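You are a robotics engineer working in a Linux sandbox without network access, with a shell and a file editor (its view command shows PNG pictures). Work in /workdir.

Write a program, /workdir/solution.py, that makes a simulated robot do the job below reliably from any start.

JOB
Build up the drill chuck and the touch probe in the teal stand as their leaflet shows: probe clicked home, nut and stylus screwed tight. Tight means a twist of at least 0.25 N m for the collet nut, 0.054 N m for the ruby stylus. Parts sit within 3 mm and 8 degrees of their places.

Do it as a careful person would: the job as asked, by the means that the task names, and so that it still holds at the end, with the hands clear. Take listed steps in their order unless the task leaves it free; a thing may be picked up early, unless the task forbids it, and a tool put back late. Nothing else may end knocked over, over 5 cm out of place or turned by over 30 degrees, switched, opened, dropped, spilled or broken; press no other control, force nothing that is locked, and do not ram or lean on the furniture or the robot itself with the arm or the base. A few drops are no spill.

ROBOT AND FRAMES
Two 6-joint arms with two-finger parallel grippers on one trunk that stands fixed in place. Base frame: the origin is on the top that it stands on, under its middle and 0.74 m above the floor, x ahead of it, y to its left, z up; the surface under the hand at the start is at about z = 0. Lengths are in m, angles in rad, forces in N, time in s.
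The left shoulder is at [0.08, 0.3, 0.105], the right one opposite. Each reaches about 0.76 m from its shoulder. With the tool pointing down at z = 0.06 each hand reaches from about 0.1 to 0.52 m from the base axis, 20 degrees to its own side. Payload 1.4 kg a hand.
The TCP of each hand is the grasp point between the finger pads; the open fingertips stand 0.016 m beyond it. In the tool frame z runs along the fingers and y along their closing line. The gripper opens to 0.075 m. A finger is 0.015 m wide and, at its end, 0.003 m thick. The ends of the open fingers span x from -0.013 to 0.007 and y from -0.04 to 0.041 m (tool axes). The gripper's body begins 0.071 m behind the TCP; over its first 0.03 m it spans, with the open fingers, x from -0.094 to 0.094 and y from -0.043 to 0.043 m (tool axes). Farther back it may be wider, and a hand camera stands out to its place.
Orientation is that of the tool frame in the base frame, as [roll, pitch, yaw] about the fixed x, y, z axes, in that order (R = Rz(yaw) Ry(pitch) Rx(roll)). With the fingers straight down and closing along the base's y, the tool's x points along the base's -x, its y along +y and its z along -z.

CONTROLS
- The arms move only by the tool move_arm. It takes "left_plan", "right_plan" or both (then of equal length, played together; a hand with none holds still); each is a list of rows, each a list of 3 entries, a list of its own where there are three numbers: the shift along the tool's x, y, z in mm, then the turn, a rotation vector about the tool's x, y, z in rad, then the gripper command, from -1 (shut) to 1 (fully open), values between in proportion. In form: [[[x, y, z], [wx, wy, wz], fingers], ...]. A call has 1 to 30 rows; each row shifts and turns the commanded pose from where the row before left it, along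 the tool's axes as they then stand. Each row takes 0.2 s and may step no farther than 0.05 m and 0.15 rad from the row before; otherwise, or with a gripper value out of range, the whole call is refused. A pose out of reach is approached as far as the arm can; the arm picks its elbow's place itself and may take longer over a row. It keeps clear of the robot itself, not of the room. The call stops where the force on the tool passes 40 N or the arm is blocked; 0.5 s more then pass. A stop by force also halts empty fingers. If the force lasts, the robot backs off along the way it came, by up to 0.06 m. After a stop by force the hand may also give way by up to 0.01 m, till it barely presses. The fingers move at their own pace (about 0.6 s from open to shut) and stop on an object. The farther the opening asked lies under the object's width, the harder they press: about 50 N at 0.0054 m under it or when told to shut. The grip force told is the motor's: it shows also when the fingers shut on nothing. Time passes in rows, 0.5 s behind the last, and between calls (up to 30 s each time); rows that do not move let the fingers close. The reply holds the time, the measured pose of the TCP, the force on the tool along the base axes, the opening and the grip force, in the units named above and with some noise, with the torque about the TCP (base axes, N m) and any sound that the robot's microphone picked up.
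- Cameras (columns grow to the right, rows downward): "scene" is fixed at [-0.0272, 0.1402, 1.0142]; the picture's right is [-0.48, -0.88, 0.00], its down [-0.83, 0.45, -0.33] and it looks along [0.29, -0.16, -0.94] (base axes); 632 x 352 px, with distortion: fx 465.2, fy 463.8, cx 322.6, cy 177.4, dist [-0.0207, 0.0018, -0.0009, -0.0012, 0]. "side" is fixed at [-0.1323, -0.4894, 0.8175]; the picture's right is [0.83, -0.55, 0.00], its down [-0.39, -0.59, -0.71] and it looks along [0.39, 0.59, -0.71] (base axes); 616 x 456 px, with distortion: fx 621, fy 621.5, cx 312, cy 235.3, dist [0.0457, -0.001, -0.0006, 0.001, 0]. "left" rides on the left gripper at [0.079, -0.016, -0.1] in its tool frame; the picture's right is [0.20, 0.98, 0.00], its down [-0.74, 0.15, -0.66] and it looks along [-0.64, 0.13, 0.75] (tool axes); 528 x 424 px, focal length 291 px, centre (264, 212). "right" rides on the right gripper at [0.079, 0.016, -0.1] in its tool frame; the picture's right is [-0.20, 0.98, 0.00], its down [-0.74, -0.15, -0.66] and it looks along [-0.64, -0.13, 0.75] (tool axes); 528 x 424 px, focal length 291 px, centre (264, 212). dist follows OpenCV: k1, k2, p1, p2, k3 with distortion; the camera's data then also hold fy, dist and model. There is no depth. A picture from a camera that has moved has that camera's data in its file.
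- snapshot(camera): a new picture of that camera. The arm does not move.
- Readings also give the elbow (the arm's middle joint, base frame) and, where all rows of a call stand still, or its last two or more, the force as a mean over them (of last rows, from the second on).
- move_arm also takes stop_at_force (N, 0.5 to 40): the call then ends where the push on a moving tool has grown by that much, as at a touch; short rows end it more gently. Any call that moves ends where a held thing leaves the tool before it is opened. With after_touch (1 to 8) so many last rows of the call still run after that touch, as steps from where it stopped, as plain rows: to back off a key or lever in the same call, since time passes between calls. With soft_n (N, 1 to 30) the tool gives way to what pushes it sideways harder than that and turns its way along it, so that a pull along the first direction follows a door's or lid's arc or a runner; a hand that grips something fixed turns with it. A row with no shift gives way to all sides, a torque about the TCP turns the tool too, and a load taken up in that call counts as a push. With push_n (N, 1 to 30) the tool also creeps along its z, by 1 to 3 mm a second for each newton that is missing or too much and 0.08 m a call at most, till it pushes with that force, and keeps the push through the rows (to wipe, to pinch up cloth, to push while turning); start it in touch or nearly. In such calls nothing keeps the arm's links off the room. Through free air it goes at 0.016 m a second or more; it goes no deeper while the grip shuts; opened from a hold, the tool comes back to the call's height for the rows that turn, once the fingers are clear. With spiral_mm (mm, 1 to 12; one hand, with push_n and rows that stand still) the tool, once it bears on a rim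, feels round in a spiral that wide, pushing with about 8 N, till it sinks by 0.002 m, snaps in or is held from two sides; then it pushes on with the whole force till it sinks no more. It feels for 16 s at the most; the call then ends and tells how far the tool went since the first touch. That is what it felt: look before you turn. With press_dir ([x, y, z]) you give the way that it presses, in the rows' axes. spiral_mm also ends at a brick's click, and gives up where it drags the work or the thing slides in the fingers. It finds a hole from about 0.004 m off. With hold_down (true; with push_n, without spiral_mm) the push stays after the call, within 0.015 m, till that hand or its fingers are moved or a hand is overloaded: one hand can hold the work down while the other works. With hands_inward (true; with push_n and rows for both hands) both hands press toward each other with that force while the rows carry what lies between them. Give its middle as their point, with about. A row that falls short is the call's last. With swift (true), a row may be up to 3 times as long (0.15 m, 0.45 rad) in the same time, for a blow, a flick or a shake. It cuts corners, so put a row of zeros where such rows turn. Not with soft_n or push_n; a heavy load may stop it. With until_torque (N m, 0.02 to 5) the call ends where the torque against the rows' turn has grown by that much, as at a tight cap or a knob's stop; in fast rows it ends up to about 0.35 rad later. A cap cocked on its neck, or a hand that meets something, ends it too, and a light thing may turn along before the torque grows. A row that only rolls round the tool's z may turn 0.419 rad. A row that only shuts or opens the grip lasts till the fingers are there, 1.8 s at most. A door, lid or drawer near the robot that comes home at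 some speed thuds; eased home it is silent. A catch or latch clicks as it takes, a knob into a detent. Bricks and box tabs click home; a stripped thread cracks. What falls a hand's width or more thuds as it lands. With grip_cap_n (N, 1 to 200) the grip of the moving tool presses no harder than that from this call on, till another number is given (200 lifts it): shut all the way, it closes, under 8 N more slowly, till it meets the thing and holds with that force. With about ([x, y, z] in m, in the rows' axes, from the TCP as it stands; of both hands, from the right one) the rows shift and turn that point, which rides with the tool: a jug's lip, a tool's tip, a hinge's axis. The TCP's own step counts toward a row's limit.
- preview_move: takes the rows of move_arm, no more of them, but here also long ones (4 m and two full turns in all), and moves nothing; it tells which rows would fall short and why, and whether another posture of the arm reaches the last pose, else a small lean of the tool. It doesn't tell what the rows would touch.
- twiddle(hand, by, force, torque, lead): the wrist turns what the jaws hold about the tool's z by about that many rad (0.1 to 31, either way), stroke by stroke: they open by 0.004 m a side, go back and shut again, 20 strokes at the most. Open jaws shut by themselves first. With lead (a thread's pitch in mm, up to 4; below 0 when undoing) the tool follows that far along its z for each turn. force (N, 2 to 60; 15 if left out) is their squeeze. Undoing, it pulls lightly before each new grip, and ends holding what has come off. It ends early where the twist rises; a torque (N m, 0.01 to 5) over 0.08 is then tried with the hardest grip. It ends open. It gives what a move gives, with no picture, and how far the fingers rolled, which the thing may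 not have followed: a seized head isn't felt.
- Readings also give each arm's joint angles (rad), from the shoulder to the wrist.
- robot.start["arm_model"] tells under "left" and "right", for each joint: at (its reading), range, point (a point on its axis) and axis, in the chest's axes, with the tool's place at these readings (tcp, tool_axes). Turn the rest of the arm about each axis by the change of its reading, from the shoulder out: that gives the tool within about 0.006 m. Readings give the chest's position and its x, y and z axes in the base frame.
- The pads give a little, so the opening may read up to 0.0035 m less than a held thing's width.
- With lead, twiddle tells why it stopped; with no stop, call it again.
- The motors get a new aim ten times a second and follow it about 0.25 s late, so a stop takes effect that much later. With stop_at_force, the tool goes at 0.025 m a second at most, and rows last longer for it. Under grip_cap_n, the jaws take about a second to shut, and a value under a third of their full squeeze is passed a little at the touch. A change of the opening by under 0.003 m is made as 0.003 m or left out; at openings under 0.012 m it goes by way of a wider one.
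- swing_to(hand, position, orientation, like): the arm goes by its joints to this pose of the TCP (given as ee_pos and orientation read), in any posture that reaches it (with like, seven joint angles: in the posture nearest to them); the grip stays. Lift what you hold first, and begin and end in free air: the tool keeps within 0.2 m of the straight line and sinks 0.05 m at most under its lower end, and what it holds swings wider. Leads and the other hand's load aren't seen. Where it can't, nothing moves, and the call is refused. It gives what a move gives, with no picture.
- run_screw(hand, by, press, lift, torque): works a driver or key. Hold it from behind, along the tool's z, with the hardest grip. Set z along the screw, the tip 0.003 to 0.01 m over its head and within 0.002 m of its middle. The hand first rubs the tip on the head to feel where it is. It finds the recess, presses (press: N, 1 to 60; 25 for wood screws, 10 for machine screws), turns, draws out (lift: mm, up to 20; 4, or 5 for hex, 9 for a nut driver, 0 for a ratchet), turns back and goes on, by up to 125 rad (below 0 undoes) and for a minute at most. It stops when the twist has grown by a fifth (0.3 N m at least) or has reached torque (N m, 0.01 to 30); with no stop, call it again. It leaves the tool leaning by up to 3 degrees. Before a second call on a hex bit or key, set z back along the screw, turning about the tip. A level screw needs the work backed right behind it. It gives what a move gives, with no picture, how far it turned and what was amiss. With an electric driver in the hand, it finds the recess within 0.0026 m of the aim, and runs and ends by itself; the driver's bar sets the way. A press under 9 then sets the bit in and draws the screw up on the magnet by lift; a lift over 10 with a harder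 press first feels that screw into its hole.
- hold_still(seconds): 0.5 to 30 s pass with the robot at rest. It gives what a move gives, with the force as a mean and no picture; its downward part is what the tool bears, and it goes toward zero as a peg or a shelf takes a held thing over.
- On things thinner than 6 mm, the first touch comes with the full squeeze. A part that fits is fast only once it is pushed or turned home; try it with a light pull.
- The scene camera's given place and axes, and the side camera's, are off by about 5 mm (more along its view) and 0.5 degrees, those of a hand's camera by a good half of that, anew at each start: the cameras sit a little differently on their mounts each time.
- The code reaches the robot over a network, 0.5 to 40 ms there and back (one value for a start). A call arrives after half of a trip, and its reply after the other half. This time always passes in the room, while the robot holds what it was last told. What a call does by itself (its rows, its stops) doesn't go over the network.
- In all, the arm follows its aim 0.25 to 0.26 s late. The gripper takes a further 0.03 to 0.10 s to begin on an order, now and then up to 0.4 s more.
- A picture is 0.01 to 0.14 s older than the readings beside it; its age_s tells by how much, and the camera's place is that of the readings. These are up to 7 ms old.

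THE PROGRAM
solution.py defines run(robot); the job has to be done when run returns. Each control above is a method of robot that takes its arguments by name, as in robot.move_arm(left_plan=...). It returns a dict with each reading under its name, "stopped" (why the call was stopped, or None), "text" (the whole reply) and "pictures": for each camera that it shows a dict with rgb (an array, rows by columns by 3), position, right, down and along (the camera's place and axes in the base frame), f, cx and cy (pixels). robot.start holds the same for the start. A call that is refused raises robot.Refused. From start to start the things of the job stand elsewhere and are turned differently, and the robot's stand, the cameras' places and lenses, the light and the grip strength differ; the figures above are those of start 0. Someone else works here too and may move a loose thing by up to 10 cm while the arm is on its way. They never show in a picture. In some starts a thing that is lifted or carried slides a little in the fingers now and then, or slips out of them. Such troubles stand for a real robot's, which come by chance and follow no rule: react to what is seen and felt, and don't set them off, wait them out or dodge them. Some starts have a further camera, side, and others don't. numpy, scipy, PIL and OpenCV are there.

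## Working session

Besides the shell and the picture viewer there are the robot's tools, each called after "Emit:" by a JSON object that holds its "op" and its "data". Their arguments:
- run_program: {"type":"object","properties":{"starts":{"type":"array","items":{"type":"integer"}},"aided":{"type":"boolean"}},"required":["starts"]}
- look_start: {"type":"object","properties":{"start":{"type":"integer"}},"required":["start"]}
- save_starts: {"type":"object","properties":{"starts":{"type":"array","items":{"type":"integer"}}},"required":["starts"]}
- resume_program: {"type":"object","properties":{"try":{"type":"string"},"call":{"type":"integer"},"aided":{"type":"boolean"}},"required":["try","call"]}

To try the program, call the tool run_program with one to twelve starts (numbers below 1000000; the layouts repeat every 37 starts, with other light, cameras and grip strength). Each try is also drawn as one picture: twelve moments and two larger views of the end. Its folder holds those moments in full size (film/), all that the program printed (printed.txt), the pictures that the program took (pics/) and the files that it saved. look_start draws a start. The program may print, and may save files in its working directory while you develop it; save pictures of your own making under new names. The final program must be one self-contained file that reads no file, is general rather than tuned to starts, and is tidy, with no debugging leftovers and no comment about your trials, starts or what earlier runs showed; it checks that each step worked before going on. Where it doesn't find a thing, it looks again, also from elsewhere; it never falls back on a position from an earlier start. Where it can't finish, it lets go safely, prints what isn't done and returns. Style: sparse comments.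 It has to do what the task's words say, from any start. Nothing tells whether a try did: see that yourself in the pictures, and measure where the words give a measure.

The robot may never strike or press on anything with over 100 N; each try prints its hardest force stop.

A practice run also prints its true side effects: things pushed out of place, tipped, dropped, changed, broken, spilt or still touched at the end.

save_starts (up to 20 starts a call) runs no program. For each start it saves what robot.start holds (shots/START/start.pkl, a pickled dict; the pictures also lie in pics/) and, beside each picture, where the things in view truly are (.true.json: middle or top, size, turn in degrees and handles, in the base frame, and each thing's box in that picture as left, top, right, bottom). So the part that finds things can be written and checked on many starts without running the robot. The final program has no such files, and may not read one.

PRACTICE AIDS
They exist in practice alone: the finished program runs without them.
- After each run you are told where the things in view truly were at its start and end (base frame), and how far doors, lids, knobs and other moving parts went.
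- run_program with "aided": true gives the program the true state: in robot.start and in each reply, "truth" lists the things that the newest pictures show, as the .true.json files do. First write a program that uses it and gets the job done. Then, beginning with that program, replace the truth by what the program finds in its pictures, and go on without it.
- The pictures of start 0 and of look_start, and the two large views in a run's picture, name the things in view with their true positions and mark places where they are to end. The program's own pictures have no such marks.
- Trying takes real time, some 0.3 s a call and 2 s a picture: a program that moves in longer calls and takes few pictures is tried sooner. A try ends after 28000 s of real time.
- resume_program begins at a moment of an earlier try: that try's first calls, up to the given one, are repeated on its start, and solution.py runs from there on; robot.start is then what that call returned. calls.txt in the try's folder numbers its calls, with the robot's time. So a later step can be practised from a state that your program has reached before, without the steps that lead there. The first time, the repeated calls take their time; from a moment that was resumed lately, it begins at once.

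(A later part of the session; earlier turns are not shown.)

```bash
cd /workdir; wc -l src/*.py dev/*.py; cat build.sh; cat src/a_geom.py src/b_model.py
```

```text
   171 src/a_geom.py
   192 src/b_model.py
   174 src/c_view.py
   182 src/d_arm.py
   199 src/e_cell.py
   103 src/f_survey.py
   156 src/g_find.py
    69 src/h_grasp.py
    86 src/i_handle.py
   174 src/j_build.py
    49 dev/armfit.py
    48 dev/armfit2.py
    22 dev/closeups.py
    11 dev/crop.py
    17 dev/dead.py
    19 dev/det.py
    49 dev/e1.py
    54 dev/e2.py
    51 dev/e3.py
    23 dev/exp_head.py
    95 dev/geo_fix.py
    45 dev/geo_fix2.py
    73 dev/geo_parts.py
    70 dev/harness.py
    54 dev/kin.py
    19 dev/kin0.py
    37 dev/kinlib.py
     9 dev/lay.py
     8 dev/leaf.py
    10 dev/lg.py
    17 dev/lib.py
    11 dev/m.py
    14 dev/mkD.py
    11 dev/mont.py
    13 dev/ortho0.py
    19 dev/recal.py
    20 dev/resid.py
    21 dev/resid2.py
    11 dev/resid3.py
    18 dev/resid4.py
    26 dev/resid5.py
    30 dev/resid6.py
    24 dev/resid7.py
    17 dev/resid8.py
    20 dev/scenefit.py
    34 dev/shape.py
    20 dev/shape2.py
    11 dev/t1.py
    10 dev/t10.py
    15 dev/t11.py
    12 dev/t12.py
    15 dev/t13.py
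    11 dev/t14.py
    26 dev/t2.py
     8 dev/t3.py
    10 dev/t4.py
    14 dev/t5.py
     8 dev/t6.py
    20 dev/t7.py
    30 dev/t8.py
    15 dev/t9.py
    92 dev/vis0.py
    12 dev/x1.py
    19 dev/x2.py
    19 dev/x3.py
  2942 total
#!/bin/bash
cd /workdir
if [ -n "$1" ]; then cat src/[a-z]_*.py dev/harness.py dev/$1.py > solution.py; else cat src/[a-z]_*.py > solution.py; fi
python -m py_compile solution.py && wc -l solution.py
"""Builds up the drill chuck and the touch probe in the teal stand.

Everything is reckoned in the frame of the teal stand (origin under its middle, DRILL socket at +y).
The hand cameras measure the stands' edges, which calibrates the arms and places each picture.
"""
import cv2
import numpy as np
from numpy.linalg import inv, norm
from scipy.spatial.transform import Rotation

PI = np.pi
MM = 0.001
X, Y, Z = np.eye(3)


class Trouble(Exception):
    pass


# ---------------------------------------------------------------- geometry

def unit(v):
    return v / np.maximum(norm(v, axis=-1, keepdims=True), 1e-12)


def pose(shift=(0, 0, 0), turn=(0, 0, 0)):
    shift, turn = np.broadcast_arrays(np.asarray(shift, float), np.asarray(turn, float))
    T = np.zeros(shift.shape[:-1] + (4, 4))
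    T[..., :3, :3] = Rotation.from_rotvec(turn.reshape(-1, 3).copy()).as_matrix().reshape(shift.shape + (3,))
    T[..., :3, 3] = shift
    T[..., 3, 3] = 1
    return T


def spin(axis, angle):
    return pose(turn=np.asarray(angle, float)[..., None] * axis)


def frame(origin, z, x=(1, 0.013, 0.007)):
    z = unit(np.asarray(z, float))
    y = unit(np.cross(z, x))
    T = np.zeros(np.broadcast_shapes(np.shape(origin), y.shape)[:-1] + (4, 4))
    T[..., :3, 0], T[..., :3, 1], T[..., :3, 2], T[..., :3, 3] = np.cross(y, z), y, z, origin
    T[..., 3, 3] = 1
    return T


def carry(T, points):
    return points @ T[..., :3, :3].swapaxes(-1, -2) + T[..., None, :3, 3]


def rotvec(T):
    return Rotation.from_matrix(T[..., :3, :3].reshape(-1, 3, 3)).as_rotvec().reshape(T.shape[:-2] + (3,))


def gap(A, B):
    """Shift and turn, in world axes, that lead from pose A to pose B."""
    return np.concatenate([B[..., :3, 3] - A[..., :3, 3], rotvec(B @ inv(A))], -1)


def nudge(T, step):
    out = pose(turn=step[..., 3:]) @ T
    out[..., :3, 3] = T[..., :3, 3] + step[..., :3]
    return out


def glide(A, B, n):
    return nudge(A, np.linspace(0, 1, n + 1)[1:, None] * gap(A, B))


def tilt(T):
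    return np.arccos(np.clip(T[..., 2, 2], -1, 1))


def grid(*axes):
    return np.stack(np.meshgrid(*axes, indexing="ij"), -1).reshape(-1, len(axes))


# ---------------------------------------------------------------- the arm's build

JOINT_AT = np.array([[0, 0, 0], [20, 0, 0], [0, 0, 264], [245, 0, 60], [0, 0, -74], [0, 0, 0]]) * MM
JOINT_AXIS = np.array([Z, Y, Y, Y, X, Z])
LOW = np.array([-2.5, -1.5, -1.25, -3.07, -1.5, -2.03])
HIGH = np.array([2.5, 2.02, 1.45, -0.07, 1.5, 2.03])
FLANGE = pose([-0.044, 0, -0.1663], PI * Y)
LINK_MASS = [(1, 1.47, (0, 0, 0.13)), (2, 0.98, (0.12, 0, 0.054)), (3, 0.47, (0, 0, -0.058)), (5, 0.7, (0, 0, -0.07))]
FULL_OPEN = 0.075


def chain(q):
    """Frames of the six links and of the tool, from the shoulder."""
    steps = pose(JOINT_AT, q[..., None] * JOINT_AXIS)
    frames = [steps[..., 0, :, :]]
    for j in range(1, 6):
        frames.append(frames[-1] @ steps[..., j, :, :])
    return frames + [frames[-1] @ FLANGE]


def joints_for(T):
    """Joint angles for tool poses given from the shoulder; NaN where out of reach."""
    H = T @ inv(FLANGE)
    x, y, z = np.moveaxis(H[..., :3, 3], -1, 0)
    heading = np.arctan2(y, x)
    M = spin(Z, -heading) @ H
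    pitch = np.arctan2(M[..., 0, 2], M[..., 2, 2])
    u, v = np.hypot(x, y) - 0.02 + 0.074 * np.sin(pitch), z + 0.074 * np.cos(pitch)
    upper, fore = 0.264, np.hypot(0.245, 0.06)
    with np.errstate(invalid="ignore"):
        bend = np.arccos((u * u + v * v - upper ** 2 - fore ** 2) / (2 * upper * fore))
    shoulder = np.arctan2(u, v) - np.arctan2(fore * np.sin(bend), upper + fore * np.cos(bend))
    elbow = bend + np.arctan2(0.06, 0.245) - PI / 2
    return np.stack([heading, shoulder, elbow, pitch - shoulder - elbow, -np.arcsin(np.clip(M[..., 1, 2], -1, 1)),
                     np.arctan2(M[..., 1, 0], M[..., 1, 1])], -1)


def jacobian(frames):
    axes = np.stack([F[..., :3, :3] @ axis for F, axis in zip(frames, JOINT_AXIS)], -2)
    levers = np.stack([frames[-1][..., :3, 3] - F[..., :3, 3] for F in frames[:6]], -2)
    return np.concatenate([np.cross(axes, levers), axes], -1).swapaxes(-1, -2)


def nimbleness(q):
    """Near zero where the arm is close to a posture that it can't be steered in."""
    return np.linalg.svd(jacobian(chain(q)), compute_uv=False)[..., -1]


def slack(q):
    return np.nan_to_num(np.minimum(q - LOW, HIGH - q).min(-1), nan=-1)


def weight_torque(frames, weights):
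    torque = np.zeros(frames[0].shape[:-2] + (6,))
    for link, mass, centre in weights:
        at = carry(frames[link], np.array([centre]))[..., 0, :]
        for j in range(1, min(link, 5) + 1):
            lever = np.cross(at - frames[j][..., :3, 3], -9.81 * mass * Z)
            torque[..., j] += (lever * (frames[j][..., :3, :3] @ JOINT_AXIS[j])).sum(-1)
    return torque


def beads(a, b, n):
    return np.linspace(a, b, n) * MM


def finger_balls():
    """Balls (x, y, z, radius) that fill a finger whose pad lies in the plane y = 0."""
    rows = []
    for z, back, front, thick, n in [(14, -4, 5, 4, 4), (10, -9, 5, 5, 4), (5, -14, 5, 7, 4), (-1, -19, 4, 9, 4),
                                     (-8, -24, 4, 11, 4), (-17, -30, 3, 14, 4), (-28, -38, 1, 18, 4),
                                     (-41, -52, -1, 23, 4), (-57, -80, -4, 31, 6)]:
        rows.append(beads([back, thick / 2, z, thick / 2], [front, thick / 2, z, thick / 2], n))
    return np.vstack(rows)


FINGER = finger_balls()
PALM = np.vstack([beads([x, -34, z, 15], [x, 34, z, 15], 5) for x, z in ((-82, -74), (-58, -74), (-34, -77), (-12, -80))]
                 + [beads([-44, 0, -100, 30], [-44, 0, -166, 32], 4), beads([-80, 0, -95, 20], [-80, 0, -105, 20], 1)])
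LINK_BALLS = {0: beads([0, 0, -70, 55], [10, 0, 0, 58], 2), 1: beads([0, 0, 50, 42], [0, 0, 264, 52], 6),
              2: beads([20, 0, 55, 48], [245, 0, 60, 42], 7),
              3: np.vstack([beads([60, 0, -74, 42], [45, 0, -25, 38], 2)])}


def hand_balls(opening, side):
    finger = FINGER + [0, opening / 2, 0, 0]
    camera = np.vstack([beads([-10, 0, -120, 9], [66, -15 * side, -114, 9], 7), beads([84, -17 * side, -108, 21], 0, 1)])
    return np.vstack([finger, finger * [1, -1, 1, 1], PALM, camera])


def moved_balls(T, balls):
    centres = carry(T, balls[:, :3])
    return np.concatenate([centres, np.broadcast_to(balls[:, 3:], centres.shape[:-1] + (1,))], -1)


# ---------------------------------------------------------------- the things

def line(a, b, n):
    """Edge samples: rows of place and direction."""
    a, b = np.array(a, float), np.array(b, float)
    return np.hstack([a + (b - a) * ((np.arange(n) + 0.5) / n)[:, None], np.tile(unit(b - a), (n, 1))])


def circle(x, y, z, r, n):
    a = (np.arange(n) + 0.5) * 2 * PI / n
    return np.column_stack([x + r * np.cos(a), y + r * np.sin(a), z + 0 * a, -np.sin(a), np.cos(a), 0 * a])


def outline(corners, pitch):
    corners = np.array(corners, float)
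    return np.vstack([line(a, b, max(3, int(norm(b - a) / pitch))) for a, b in zip(corners, np.roll(corners, -1, 0))])


class Solid:
    """Boxes (low corner, high corner) and upright cones (x, y, z0, z1, r0, r1) at a pose T."""

    def __init__(self, boxes=(), cones=(), T=None, edges=None, dark=False):
        self.dark = dark
        self.boxes = np.reshape(boxes, (-1, 2, 3)) * MM
        self.cones = np.reshape(cones, (-1, 6)) * MM
        self.T = np.eye(4) if T is None else T
        self.own_edges = None if edges is None else edges * [MM, MM, MM, 1, 1, 1]
        corners = [self.boxes.reshape(-1, 3)]
        for x, y, z0, z1, r0, r1 in self.cones:
            r = max(r0, r1)
            corners.append([[x - r, y - r, z0], [x + r, y + r, z1]])
        corners = np.vstack(corners)
        self.bounds = corners.min(0), corners.max(0)

    def edges(self, eye):
        return self.own_edges

    def distance(self, points, near=0.08):
        p = carry(inv(self.T), points)
        low, high = self.bounds
        out = norm(np.maximum(np.abs(p - (low + high) / 2) - (high - low) / 2, 0), axis=-1)
        close = out < near
        p, best = p[close], np.inf
        for low, high in self.boxes:
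            d = np.abs(p - (low + high) / 2) - (high - low) / 2
            best = np.minimum(best, norm(np.maximum(d, 0), axis=-1) + np.minimum(d.max(-1), 0))
        for x, y, z0, z1, r0, r1 in self.cones:
            side = np.hypot(p[:, 0] - x, p[:, 1] - y) - np.interp(p[:, 2], [z0, z1], [r0, r1])
            end = np.maximum(z0 - p[:, 2], p[:, 2] - z1)
            best = np.minimum(best, np.hypot(np.maximum(side, 0), np.maximum(end, 0)) + np.minimum(np.maximum(side, end), 0))
        out[close] = best
        return out

    def hides(self, points, eye, skin=3e-4):
        back = inv(self.T)
        p = carry(back, points)
        d = carry(back, eye[None]) - p
        d = np.where(np.abs(d) < 1e-9, 1e-9, d)

        def crosses(low, high):
            a, b = (low - p) / d, (high - p) / d
            return np.maximum(np.minimum(a, b).max(1), 0) < np.minimum(np.maximum(a, b).min(1), 1)

        close = crosses(*self.bounds)
        p, d = p[close], d[close]
        hit = np.zeros(len(p), bool)
        for low, high in self.boxes if len(p) else ():
            hit |= crosses(low + skin, high - skin)
        for x, y, z0, z1, r0, r1 in self.cones if len(p) else ():
            a, b = (z0 + skin - p[:, 2]) / d[:, 2], (z1 - skin - p[:, 2]) / d[:, 2]
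            t0, t1 = np.maximum(np.minimum(a, b), 0), np.minimum(np.maximum(a, b), 1)
            slope = (r1 - r0) / (z1 - z0)
            u, v, r, dr = p[:, 0] - x, p[:, 1] - y, r0 - skin + slope * (p[:, 2] - z0), slope * d[:, 2]
            A, B, C = d[:, 0] ** 2 + d[:, 1] ** 2 - dr * dr, u * d[:, 0] + v * d[:, 1] - r * dr, u * u + v * v - r * r
            t = np.array([t0, t1, np.clip(-B / np.maximum(A, 1e-12), t0, t1)])
            hit |= (t0 < t1) & (((A * t + 2 * B) * t + C).min(0) < 0)
        close[close] = hit
        return close


SOCKET_Y, SOCKET_TOP, KEY_HEIGHT = 0.0472, 0.080, 0.010
PLATE = np.array([5.2, -180.8, 90, 55, 19.7])


def make_stands():
    """The teal stand with the grey stand and the plate that are screwed down beside it."""
    edges, boxes, cones = [], [], []

    def block(x, y, dx, dy, z0, z1, pitch=7):
        corners = [(x - dx, y - dy), (x + dx, y - dy), (x + dx, y + dy), (x - dx, y + dy)]
        boxes.append([(*corners[0], z0), (*corners[2], z1)])
        edges.append(outline([(*c, z1) for c in corners], pitch))
        edges.append(outline([(*c, z0) for c in corners], 2 * pitch))
        edges.extend(line((*c, z0), (*c, z1), 8) for c in corners if z1 - z0 > 30)

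    def ring(x, y, z0, z1, bore):
        cones.append((x, y, z0, z1, 24, 24))
        edges.extend([circle(x, y, z1, 24, 24), circle(x, y, z0, 24, 24), circle(x, y, z1, bore, 20)])

    block(0, 0, 32, 80, 7, 72)
    block(0, 0, 41.2, 94.5, 0, 7, 9)
    block(10, 175.8, 75, 30.2, 4.5, 71.7)
    block(10, 175.8, 88, 36, 0, 4.5, 11)
    block(*PLATE[:4], 0, PLATE[4])
    for k in (-1, 1):
        y = k * SOCKET_Y / MM
        ring(0, y, 72, 80, 16)
        ring(10 + k * 42.2, 175.8, 71.7, 78, 16.5)
        boxes.extend([(-8, y + j - 5.5, 79), (8, y + j + 5.5, 90)] for j in (-21.5, 21.5))
        edges.append(outline([(-32, y + a, 44.3 + b) for a, b in ((-22.2, -8.4), (22.2, -8.4), (22.2, 8.4), (-22.2, 8.4))], 6))
    edges.extend([circle(-58, -150.7, PLATE[4], 11.4, 12), circle(66.5, -180.8, PLATE[4], 10.5, 12)])
    return Solid(boxes, cones, edges=np.vstack(edges))


STEEL, DARK, BLUE, GOLD, RUBY = range(5)
HOLDER = [(-68.4, 3, STEEL), (-66.5, 4.7, STEEL), (-62.4, 4.7, STEEL), (-61, 3, STEEL), (-48.3, 3, STEEL), (-48.3, 8.7, STEEL),
          (0, 15.9, DARK), (0, 23, DARK), (7.3, 23, DARK), (11, 19.3, DARK), (15, 23, DARK), (20, 23, DARK)]
# Turned profiles as (z, radius, material up to the next point), the bore at the top, the mass, and the tilts it can rest at.
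PROFILES = {
    "shank": (HOLDER + [(20, 20, BLUE), (36, 20, BLUE)], 10, 0.45, (76, 84, 91, 180)),
    "probe": ([(-12, 10, STEEL), (0, 10, STEEL), (0, 20, STEEL), (8.5, 20, DARK), (18, 20, BLUE), (34.5, 20, BLUE),
               (45, 10.8, BLUE)], 3, 0.2, (90, 0, 180)),
    "chuck": (HOLDER + [(20, 15.5, STEEL), (37, 15.5, STEEL), (50, 15.8, STEEL)], 12.3, 0.48, (76, 84, 91, 180)),
    "nut": ([(0, 20.5, DARK), (16.3, 20.5, DARK), (23, 17, DARK)], 8.2, 0.15, (0, 90, 180)),
    "collet": ([(0, 9, GOLD), (25, 12.2, GOLD), (32, 12.2, GOLD)], 6.5, 0.05, (0, 84, 180)),
    "drill": ([(0, 6, STEEL), (44, 6, DARK), (92, 6, DARK), (96, 0.5, DARK)], 0, 0.05, (90,)),
    "stylus": ([(-6, 2, STEEL), (0, 2, STEEL), (0, 7, STEEL), (12, 7, STEEL), (12, 2, STEEL), (51.5, 2, RUBY),
                (53, 3.5, RUBY), (55, 4, RUBY), (57, 3.5, RUBY), (59, 1, RUBY)], 0, 0.01, (93,)),
}
MARK_AT = {"shank": 0.028, "probe": 0.026, "chuck": 0.01, "nut": 0.011, "collet": 0.016, "drill": 0.07, "stylus": 0.055}
PLATE_HOLES = {"drill": (-0.058, -0.2105, 0.004), "stylus": (0.004, -0.2105, 0.0197)}


class Part(Solid):
    def __init__(self, name):
        rows, bore, self.mass, rests = PROFILES[name]
        super().__init__(cones=[(0, 0, a[0], b[0], a[1], b[1]) for a, b in zip(rows, rows[1:]) if b[0] > a[0]], dark=True)
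        self.name, self.bore, self.rests = name, bore * MM, np.radians(rests)
        self.z, self.r = np.array(rows)[:, :2].T * MM
        self.material = np.array(rows)[:, 2].astype(int)
        self.middle, self.mark = (self.z[0] + self.z[-1]) / 2, MARK_AT[name]
        z = np.linspace(self.z[0], self.z[-1], 100)[1:-1]
        self.centre = np.array([np.average(z, weights=self.radius(z) ** 2) * Z])
        self.balls = np.vstack([[(0, 0, z, r) for z, r in zip(np.linspace(z0, z1, n), np.linspace(r0, r1, n))]
                                for _, _, z0, z1, r0, r1 in self.cones for n in [int((z1 - z0) / 0.008) + 2]])
        self.own = self.material_at(np.array([[1, 0, self.mark]]))[0]
        self.spots, self.spot_material, self.area = map(np.array, zip(*map(self.aspect, np.linspace(0, PI, 13))))
        self.T = None

    def radius(self, z):
        return np.interp(z, self.z + 1e-9 * np.arange(len(self.z)), self.r, left=-1, right=-1)

    def aspect(self, angle):
        """Spots on the part as seen from this angle off its axis (every third lies just beside it), their materials, the area."""
        size = np.hypot(self.z[-1] - self.middle, self.r.max()) + 0.006
        across = np.linspace(-1, 1, 61)
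        rays = grid(size * across, (self.r.max() + 0.006) * across[::2], size * across[::-1])
        rays = (carry(spin(Y, angle), rays) + self.middle * Z).reshape(-1, len(across), 3)
        inside = np.hypot(rays[..., 0], rays[..., 1]) < self.radius(rays[..., 2])
        hit, depth = inside.any(1), self.distance(rays)
        beside = np.abs(depth.min(1) - 0.004) < 0.0015
        on, off, share = rays[hit, inside[hit].argmax(1)], rays[beside, depth[beside].argmin(1)], np.arange(48) * 0.618034 % 1
        weights = np.cumsum(np.bincount(self.material_at(on))[self.material_at(on)] ** -0.7)
        spots = on[np.searchsorted(weights, share * weights[-1])]
        spots[::3] = off[(share[::3] * len(off)).astype(int)]
        return spots, self.material_at(spots), hit.mean()

    def material_at(self, points):
        material = self.material[np.searchsorted(self.z, points[:, 2]).clip(1, len(self.z) - 1) - 1]
        return np.where(norm(points[:, :2], axis=1) < self.bore * (points[:, 2] > self.z[-1] - 0.004), DARK, material)

    def at_rest(self, x, y, heading, lean):
        """Poses with the most telling spot over (x, y) and the lowest point on the bench or the plate."""
        T = spin(Z, heading) @ spin(Y, lean)
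        lean = np.asarray(lean)[..., None]
        on_plate = (np.abs(x / MM - PLATE[0]) < PLATE[2]) & (np.abs(y / MM - PLATE[1]) < PLATE[3])
        T[..., 0, 3], T[..., 1, 3] = x - self.mark * T[..., 0, 2], y - self.mark * T[..., 1, 2]
        T[..., 2, 3] = (self.r * np.abs(np.sin(lean)) - self.z * np.cos(lean)).max(-1) + on_plate * PLATE[4] * MM
        return T

    def edges(self, eye):
        """Creases, and the outline as seen from eye (in the part's frame)."""
        rings = [(z, r) for z, r in zip(self.z, self.r) if r > 0.005] + [(self.z[-1], self.bore)] * (self.bore > 0)
        edges = [circle(0, 0, z, r, int(12 + r / 0.0012)) for z, r in rings]
        for _, _, z0, z1, r0, r1 in self.cones:
            c = (r0 + (r1 - r0) * (eye[2] - z0) / (z1 - z0)) / max(np.hypot(eye[0], eye[1]), 1e-6)
            for a in np.arctan2(eye[1], eye[0]) + np.arccos(c) * np.array([-1, 1]) if abs(c) < 1 else ():
                way = np.array([np.cos(a), np.sin(a), 0])
                edges.append(line(r0 * way + z0 * Z, r1 * way + z1 * Z, int((z1 - z0) / 0.0025) + 1))
        return np.vstack(edges)
```

```bash
cd /workdir; cat src/d_arm.py src/e_cell.py
```

```text
# ---------------------------------------------------------------- one arm

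# What sets the true arm apart from its readings, each with its usual value and its doubt.
USUAL, DOUBT = np.array(
    [(0, 0.015)] * 3 + [(0, 0.065), (0, 0.04), (0, 0.05)]  # joint zeros
    + [(0.004, 0.015), (0, 0.006), (0, 0.004), (0, 0.007), (-0.016, 0.01), (0, 0.001)]  # shift and turn of the whole reach
    + [(0.0009, 0.0004), (0.002, 0.0012), (0.007, 0.003), (0.009, 0.004)]  # flex per N m
    + [(0.0015, 0.002), (0.002, 0.0015), (-0.002, 0.001), (-0.001, 0.001)]  # play
    + [(0, 0.003)] * 3 + [(0, 0.005)] * 3  # the camera's mount
    + [(0, 0.006), (0, 0.006), (0, 0.006)]).T  # the shoulder's place and heading
STIFFNESS = np.array([80, 80, 80, 10, 10, 10])
PICTURE_SCATTER = np.diag([4e-4] * 3 + [1.5e-3] * 3) ** 2


class Arm:
    """Joint angles q are always as read; poses are true ones, after calibration."""

    def __init__(self, cell, name):
        self.cell, self.name = cell, name
        self.side = k = 1 if name == "left" else -1
        self.shoulder = pose([0.06, 0.3 * k, 0.105])
        self.mount = frame([0.0787, -0.0163 * k, -0.1002], [-0.6429, 0.1332 * k, 0.7543], [0.2028 * k, 0.9792, 0])
        self.errors, self.doubt = USUAL.copy(), np.diag(DOUBT ** 2)
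        self.sights = []
        self.bias = np.eye(4)
        self.q, self.play = None, np.zeros(6)
        self.load, self.load_pose, self.bearing = None, None, 1.0
        self.push = np.zeros(6)
        self.fingers = 1.0

    def read(self, reply):
        T = pose(reply[self.name + "_ee_pos"], Rotation.from_euler("xyz", reply[self.name + "_orientation"]).as_rotvec())
        q = joints_for(inv(self.shoulder) @ T)
        if self.q is None:
            self.aim = self.command = q
        else:
            self.play = np.clip(self.play + (q - self.q) / 0.002, -1, 1)
        self.q = q
        self.opening = reply[self.name + "_opening"]
        self.force = np.array(reply[self.name + "_contact_force"])
        self.torque = np.array(reply[self.name + "_wrist_torque"])

    def strain(self, q):
        """How far each of the first twenty errors puts the joints off their readings."""
        frames, eye = chain(np.nan_to_num(q, nan=0.5)), np.eye(6)
        torque = weight_torque(frames, LINK_MASS) - 0.4 * self.effort(frames)
        J = jacobian(frames)
        reach = np.tile(eye, q.shape[:-1] + (1, 1))
        reach[..., :3, 3:] = np.cross(frames[-1][..., None, :3, 3], np.eye(3))
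        reach = J.swapaxes(-1, -2) @ np.linalg.solve(J @ J.swapaxes(-1, -2) + 1e-4 * eye, reach)
        return np.concatenate([0 * J + eye, reach, (eye * torque[..., None])[..., 1:5],
                               (eye * np.tanh(10 * torque[..., None]))[..., [1, 4]], (0 * J + eye * self.play)[..., [0, 5]]], -1)

    def root(self, errors):
        return self.cell.robot_pose @ self.shoulder @ pose([*errors[26:28], 0], errors[28] * Z)

    def lens(self, errors=None):
        return nudge(self.mount, (self.errors if errors is None else errors)[20:26])

    def camera_model(self, q, strain, errors):
        return self.root(errors) @ chain(q + strain @ errors[:20])[-1] @ self.lens(errors)

    def camera_slopes(self, q, strain):
        T = self.camera_model(q, strain, self.errors)
        return T, np.stack([gap(T, self.camera_model(q, strain, self.errors + e)) for e in 1e-5 * np.eye(len(DOUBT))], -1) / 1e-5

    def calibrate(self):
        q, strain, seen, information = map(np.array, zip(*self.sights))
        weight = information @ inv(np.eye(6) + PICTURE_SCATTER @ information)
        for _ in range(2):
            T, J = self.camera_slopes(q, strain)
            miss = gap(T, seen)
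            w = weight
            for _ in range(3):
                self.doubt = inv(np.einsum("nia,nij,njb->ab", J, w, J, optimize=True) + np.diag(DOUBT ** -2))
                step = self.doubt @ (np.einsum("nia,nij,nj->a", J, w, miss, optimize=True) + (USUAL - self.errors) / DOUBT ** 2)
                rest = miss - J @ step
                w = weight / (1 + np.einsum("ni,nij,nj->n", rest, weight, rest) / 25)[:, None, None]
            self.errors = self.errors + step

    def frames(self, q):
        root = self.bias @ self.root(self.errors)
        return [root @ F for F in chain(q + self.strain(q) @ self.errors[:20])]

    @property
    def tool(self):
        return self.frames(self.q)[-1]

    def solve(self, T, roughly=False):
        T = inv(self.bias @ self.root(self.errors)) @ T
        shifted = inv(pose(self.errors[6:9], self.errors[9:12])) @ T
        q = joints_for(shifted) - self.errors[:6]
        for _ in range(0 if roughly else 3):
            known = np.nan_to_num(q, nan=0.5)
            shifted = nudge(shifted, gap(chain(known + self.strain(known) @ self.errors[:20])[-1], T))
            q = joints_for(shifted) - self.errors[:6] + 0 * q
        return q

    def balls(self, q, opening=None):
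        """The balls of the links, and those of the hand."""
        frames = self.frames(q)
        links = np.concatenate([moved_balls(frames[j], b) for j, b in LINK_BALLS.items()], -2)
        return links, moved_balls(frames[-1], hand_balls(self.opening if opening is None else opening, self.side))

    def effort(self, frames):
        """The joint torques that bear the load and make the push."""
        push = (self.push.reshape(2, 3) @ self.cell.robot_pose[:3, :3]).ravel()
        weights = [(6, self.bearing * self.load.mass, carry(self.load_pose, self.load.centre)[0])] if self.load else []
        return push @ jacobian(frames) - weight_torque(frames, weights)

    def follow(self, path, **options):
        """Plays a list of joint aims, a row each. Returns why it stopped short, or None."""
        self.aim = path[-1]
        path = np.vstack([self.command, path + self.effort(chain(np.array(path))) / STIFFNESS])
        T = chain(path)[-1]
        steps = gap(T[:-1], T[1:])
        pieces = np.maximum(norm(steps[:, :3], axis=1) / 0.04, norm(steps[:, 3:], axis=1) / 0.12).astype(int) + 1
        path = np.vstack([np.linspace(a, b, n + 1)[1:] for a, b, n in zip(path, path[1:], pieces)]).clip(LOW - 0.02, HIGH + 0.02)
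        for i in range(0, len(path), 30):
            commands = np.vstack([self.command, path[i:i + 30]])
            T = chain(commands)[-1]
            steps = inv(T[:-1]) @ T[1:]
            rows = [[(s[:3, 3] / MM).tolist(), w.tolist(), float(self.fingers)] for s, w in zip(steps, rotvec(steps))]
            reply = self.cell.ask("move_arm", **{self.name + "_plan": rows}, **options)
            self.command = commands[-1]
            if reply["stopped"] or "out of reach" in reply["text"]:
                self.aim = self.command = self.q
                return reply["stopped"] or "out of reach"
        return None

    def rows_through(self, corners, pace=1.0):
        """Joint aims along straight joint moves from the present aim, easing in and out."""
        corners = np.vstack([self.aim, corners])
        fine = np.vstack([corners[:1]] + [np.linspace(a, b, 21)[1:] for a, b in zip(corners, corners[1:])])
        T = chain(fine)[-1]
        steps = gap(T[:-1], T[1:])
        length = np.maximum.reduce([norm(steps[:, :3], axis=1) / 0.03, norm(steps[:, 3:], axis=1) / 0.095,
                                    np.abs(np.diff(fine, axis=0)).max(1) / 0.12]) / pace
        length = np.r_[0, np.cumsum(length + 1e-9)]
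        t = np.linspace(0, 1, int(length[-1]) + 2)[1:]
        at = length[-1] * (t - 0.4 * np.sin(2 * PI * t) / (2 * PI))
        return np.column_stack([np.interp(at, length, column) for column in fine.T])

    def through(self, poses, **options):
        """Leads the tool through these poses, a row each; the aim keeps its lead over the readings."""
        q = self.solve(np.concatenate([self.tool[None], poses]))
        if slack(q).min() < -0.025:
            raise Trouble(f"the {self.name} arm can't reach that far")
        return self.follow(self.aim + q[1:] - q[0], **options)

    def move(self, T, speed=0.08, **options):
        step = gap(self.tool, T)
        rows = int(max(norm(step[:3]), 0.15 * norm(step[3:])) / (0.2 * speed)) + 1
        return self.through(glide(self.tool, T, rows), **options)

    def shift(self, by, speed=0.08, **options):
        return self.move(pose(by) @ self.tool, speed, **options)

    def settle(self, T, within=0.0007, tries=8):
        """Leads the aim on until the tool is at T."""
        for _ in range(tries):
            miss = gap(self.tool, T)
            if max(norm(miss[:3]), 0.06 * norm(miss[3:])) < within:
                break
            self.move(T)

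    def grip(self, opening, **options):
        self.fingers = np.clip(2 * opening / FULL_OPEN - 1, -1, 1)
        self.follow([self.aim], **options)

    def relax(self):
        """Takes off whatever the arm presses or bears."""
        self.push, self.bearing = np.zeros(6), 0.0
        self.follow([self.q])

    def resync(self):
        """In free air, a lag beyond the joints' friction means that the command isn't where it is thought to be."""
        lag = self.aim - self.q
        excess = lag - lag.clip(-0.01, 0.01)
        self.aim, self.command = self.aim - excess, self.command - excess


# ---------------------------------------------------------------- the work place

ROOM = 0.36, 0.54
BEYOND_PLATE = [(-90, -410, 0), (75, -272, 36)], [(-110, -800, 0), (90, -410, 75)]


class Cell:
    """Both arms, what stands round them, and the ways between."""

    def __init__(self, robot):
        self.robot = robot
        self.random = np.random.default_rng(0)
        self.robot_pose = np.eye(4)
        self.arms = [Arm(self, "left"), Arm(self, "right")]
        self.stands = make_stands()
        self.parts = {name: Part(name) for name in PROFILES}
        self.furniture, self.keep_out = [], []
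        self.floor = 0.115
        self.heard = ""
        for arm in self.arms:
            arm.read(robot.start)

    def ask(self, control, **arguments):
        reply = getattr(self.robot, control)(**arguments)
        if "left_ee_pos" in reply:
            self.heard += reply["text"]
            for arm in self.arms:
                arm.read(reply)
                if arm.load:
                    arm.load.T = arm.tool @ arm.load_pose
        return reply

    def other(self, arm):
        return self.arms[arm is self.arms[0]]

    def solids(self, *without):
        return [self.stands] + [p for p in self.parts.values() if p.T is not None and p not in without]

    def room_for(self, balls, without=()):
        """The least distance of each set of balls from the bench and what stands on it."""
        centres, radii = balls[..., :3], balls[..., 3]
        free = np.minimum.reduce([centres[..., 2] - self.floor, ROOM[0] - centres[..., 0], ROOM[1] - centres[..., 1]])
        for solid in self.solids(*without) + self.furniture + self.keep_out:
            free = np.minimum(free, solid.distance(centres))
        return (free - radii).min(-1)

    def clearance(self, arm, q, opening=None, without=(), alone=False):
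        links, hand = arm.balls(q, opening)
        if arm.load and arm.load not in without:
            hand = np.concatenate([hand, moved_balls(arm.frames(q)[-1] @ arm.load_pose, arm.load.balls)], -2)
        moving = np.concatenate([links[..., 5:, :], hand], -2)
        free = self.room_for(moving, (arm.load, *without))
        other = self.other(arm)
        other_links, other_hand = other.balls(other.q)
        pairs = [(hand[..., ::4, :], links[..., :6, :]),
                 (moving[..., ::2, :], other_links[:2] if alone else np.vstack([other_links, other_hand[::3]]))]
        for a, b in pairs:
            apart = np.sqrt(np.abs((a[..., :3] ** 2).sum(-1)[..., None] + (b[..., :3] ** 2).sum(-1)[..., None, :]
                                   - 2 * a[..., :3] @ b[..., :3].swapaxes(-1, -2)))
            free = np.minimum(free, (apart - a[..., 3:] - b[..., None, :, 3]).min((-1, -2)) - 0.02)
        return free - (0.02, 0.01, 0.005, 0)[min(len(arm.sights), 3)]

    def route(self, arm, goal, margin=0.016):
        """Corners of a free way in joint space, or None. Trees of ways grow from both ends until they meet."""
        ends = np.array([arm.q, goal])
        end_room = self.clearance(arm, ends) - 0.002

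        def advance(a, b):
            way = np.linspace(a, b, int(np.abs(b - a).max() / 0.025) + 2)
            for i in range(0, len(way), 16):
                q = way[i:i + 16]
                need = np.minimum(margin, (end_room + 0.025 * np.abs(q[:, None] - ends).max(-1)).min(1))
                blocked = self.clearance(arm, q) < need
                if blocked.any():
                    return way[max(i + blocked.argmax() - 2, 0)]
            return b

        def grow(tree, towards):
            branch = min(tree, key=lambda branch: norm((branch[-1] - towards) * [2, 2, 1.5, 1, 0.7, 0.7]))
            tree.append(branch + [advance(branch[-1], towards)])
            return tree[-1]

        def shorten(way):
            while len(way) > 1:
                way = way[next(i for i in range(len(way) - 1, 0, -1) if i == 1 or advance(way[0], way[i]) is way[i]):]
                yield way[0]

        if advance(arm.q, goal) is goal:
            return [goal]
        trees = [[arm.q]], [[goal]]
        for turn in range(240):
            mine, theirs = trees[turn % 2], trees[1 - turn % 2]
            near = mine[self.random.integers(len(mine))][-1] if turn % 4 < 2 else ends[0] + self.random.random() * (goal - ends[0])
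            vias = np.clip(near + (0.25 + turn / 300) * self.random.normal(size=(8, 6)), LOW + 0.05, HIGH - 0.05)
            branch = grow(mine, vias[np.minimum(self.clearance(arm, vias), 0.04).argmax()])
            other = grow(theirs, branch[-1])
            if other[-1] is branch[-1]:
                return list(shorten((branch + other[-2::-1])[::1 - 2 * (turn % 2)]))
        return None

    def travel(self, arm, goal, pace=1.0):
        way = self.route(arm, goal)
        if way is None:
            return False
        arm.resync()
        stopped = arm.follow(arm.rows_through(way, pace))
        if stopped:
            raise Trouble(f"the {arm.name} arm was stopped on its way: {stopped}")
        return True

    def picture(self, camera, T=None):
        view = View(self.ask("snapshot", camera=camera)["pictures"][camera], camera, T)
        if T is None:
            view.T = self.robot_pose @ view.T
        view.block_out(np.vstack([balls for arm in self.arms for balls in arm.balls(arm.q)]))
        return view

    def look(self, arm, wait=0.5):
        if wait:
            self.ask("hold_still", seconds=wait)
        view = self.picture(arm.name, arm.tool @ arm.lens())
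        view.q, view.strain = arm.q, arm.strain(arm.q)
        self.place(arm, view)
        arm.bias = view.T @ inv(arm.camera_model(view.q, view.strain, arm.errors))
        if arm.load:
            arm.load.T = arm.tool @ arm.load_pose
        return view

    def place(self, arm, view):
        """Finds where a hand's picture was taken by the stands' edges in it, which adds to the arm's calibration."""
        expected, J = arm.camera_slopes(view.q, view.strain)
        spread = J @ arm.doubt @ J.T + PICTURE_SCATTER * (1 + 9 * norm(arm.effort(chain(view.q))))
        distance = np.clip(self.stands.distance(expected[None, :3, 3], 1)[0], 0.08, 0.25)
        doubt = 290 * np.sqrt(np.trace(spread[3:, 3:]) + np.trace(spread[:3, :3]) / distance ** 2)
        solids = self.solids() + self.furniture
        for search in (doubt > 4, 1, 2):
            view.T = expected
            edges = view.edges_of(self.stands, solids)
            if search and len(edges) > 60:
                view.aim_at(edges[::len(edges) // 100 + 1], search * spread, int(np.clip(30 * doubt ** 2, 1000, 25000)), self.random)
            information, fits = place_camera(view, self.stands, solids, expected, spread, (6, 4, 3, 2, 2) if search else (4, 3, 2))
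            miss = gap(expected, view.T)
            if fits.sum() > min(20 + 5 * doubt, 120) and fits.mean() > (0.8 if search else 0.7) and miss @ inv(spread) @ miss < 60:
                view.placed = True
                arm.sights.append((view.q, view.strain, view.T, information))
                arm.calibrate()
                return
        view.T = expected

    def viewpoints(self, arm, target, near, far, count, steepest=0.25):
        """Joint angles from which the hand's camera has the target in its picture, above the fingers."""
        r, n = self.random, 12000
        ways = unit(r.normal(size=(n, 3)))
        ways[:, 2] = np.abs(ways[:, 2])
        cameras = frame(target + ways * r.uniform(near, far, (n, 1)), -ways, r.normal(size=(n, 3)))
        cameras = cameras @ pose(turn=r.uniform([-0.4, -0.35, 0], [-0.2, 0.35, 0], (n, 3)))
        q = arm.solve(cameras[ways[:, 2] > steepest] @ inv(arm.lens()), roughly=True)
        q = q[slack(q) > 0.06]
        q = q[nimbleness(q) > 0.08][:3 * count] if len(q) else q
        return q[self.clearance(arm, q) > 0.025][:count] if len(q) else q

    def sight_of(self, arm, q, points, without=()):
        """Which points the hand's camera would see from q."""
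        T = arm.frames(q)[-1] @ arm.lens()
        x, y, depth = carry(inv(T), points).T
        seen = (depth > 0.04) & (np.abs(x) < 0.85 * depth) & (y > -0.68 * depth) & (y < 0.4 * depth)
        seen &= (y < -0.2 * depth) | (np.abs(x) < 0.2 * depth) | (np.abs(x) > 0.55 * depth + y)
        for solid in self.solids(*without) + self.furniture:
            seen[seen] = ~solid.hides(points[seen], T[:3, 3])
        other = self.other(arm)
        links, hand = other.balls(other.q)
        balls = np.vstack([links, hand[hand[:, 3] > 0.004]])
        rays, to_balls = points[seen] - T[:3, 3], balls[:, :3] - T[:3, 3]
        along = unit(rays) @ to_balls.T
        seen[seen] = ~((along > 0) & (along < norm(rays, axis=1)[:, None])
                       & ((to_balls ** 2).sum(1) - along ** 2 < balls[:, 3] ** 2)).any(1)
        return seen

    def observe(self, arm, points, others=(), near=0.15, without=()):
        """A placed picture of these points, from another side than the other views; None if there is none."""
        middle, marks = points.mean(0), self.stands.own_edges[::12, :3]
        q = np.vstack([self.viewpoints(arm, middle - [0, 0, down], a, b, 40, 0.1)
                       for down, a, b in ((0, near, 0.25), (0.03, 0.2, 0.33), (0.03, 0.3, 0.5))])
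        if not len(q):
            return None
        rays = middle - (arm.frames(q)[-1] @ arm.lens())[:, :3, 3]
        seen = np.array([self.sight_of(arm, one, np.vstack([points, marks]), without) for one in q])
        score = seen[:, :len(points)].mean(1) ** 2 * np.minimum(seen[:, len(points):].sum(1) / 16, 1) ** 2
        score *= (1.2 - np.abs(unit(rays)[:, 2]) ** 2) / (0.1 + norm(rays, axis=1)) / (1 + 0.1 * np.abs(q - arm.q).max(1))
        for view in others:
            score *= 1.1 - (unit(rays[:, :2]) @ unit((middle - view.eye)[:2])) ** 2
        for i in np.argsort(-score)[:4]:
            if score[i] > 0 and self.travel(arm, q[i]):
                view = self.look(arm)
                if view.placed:
                    return view
        return None
```

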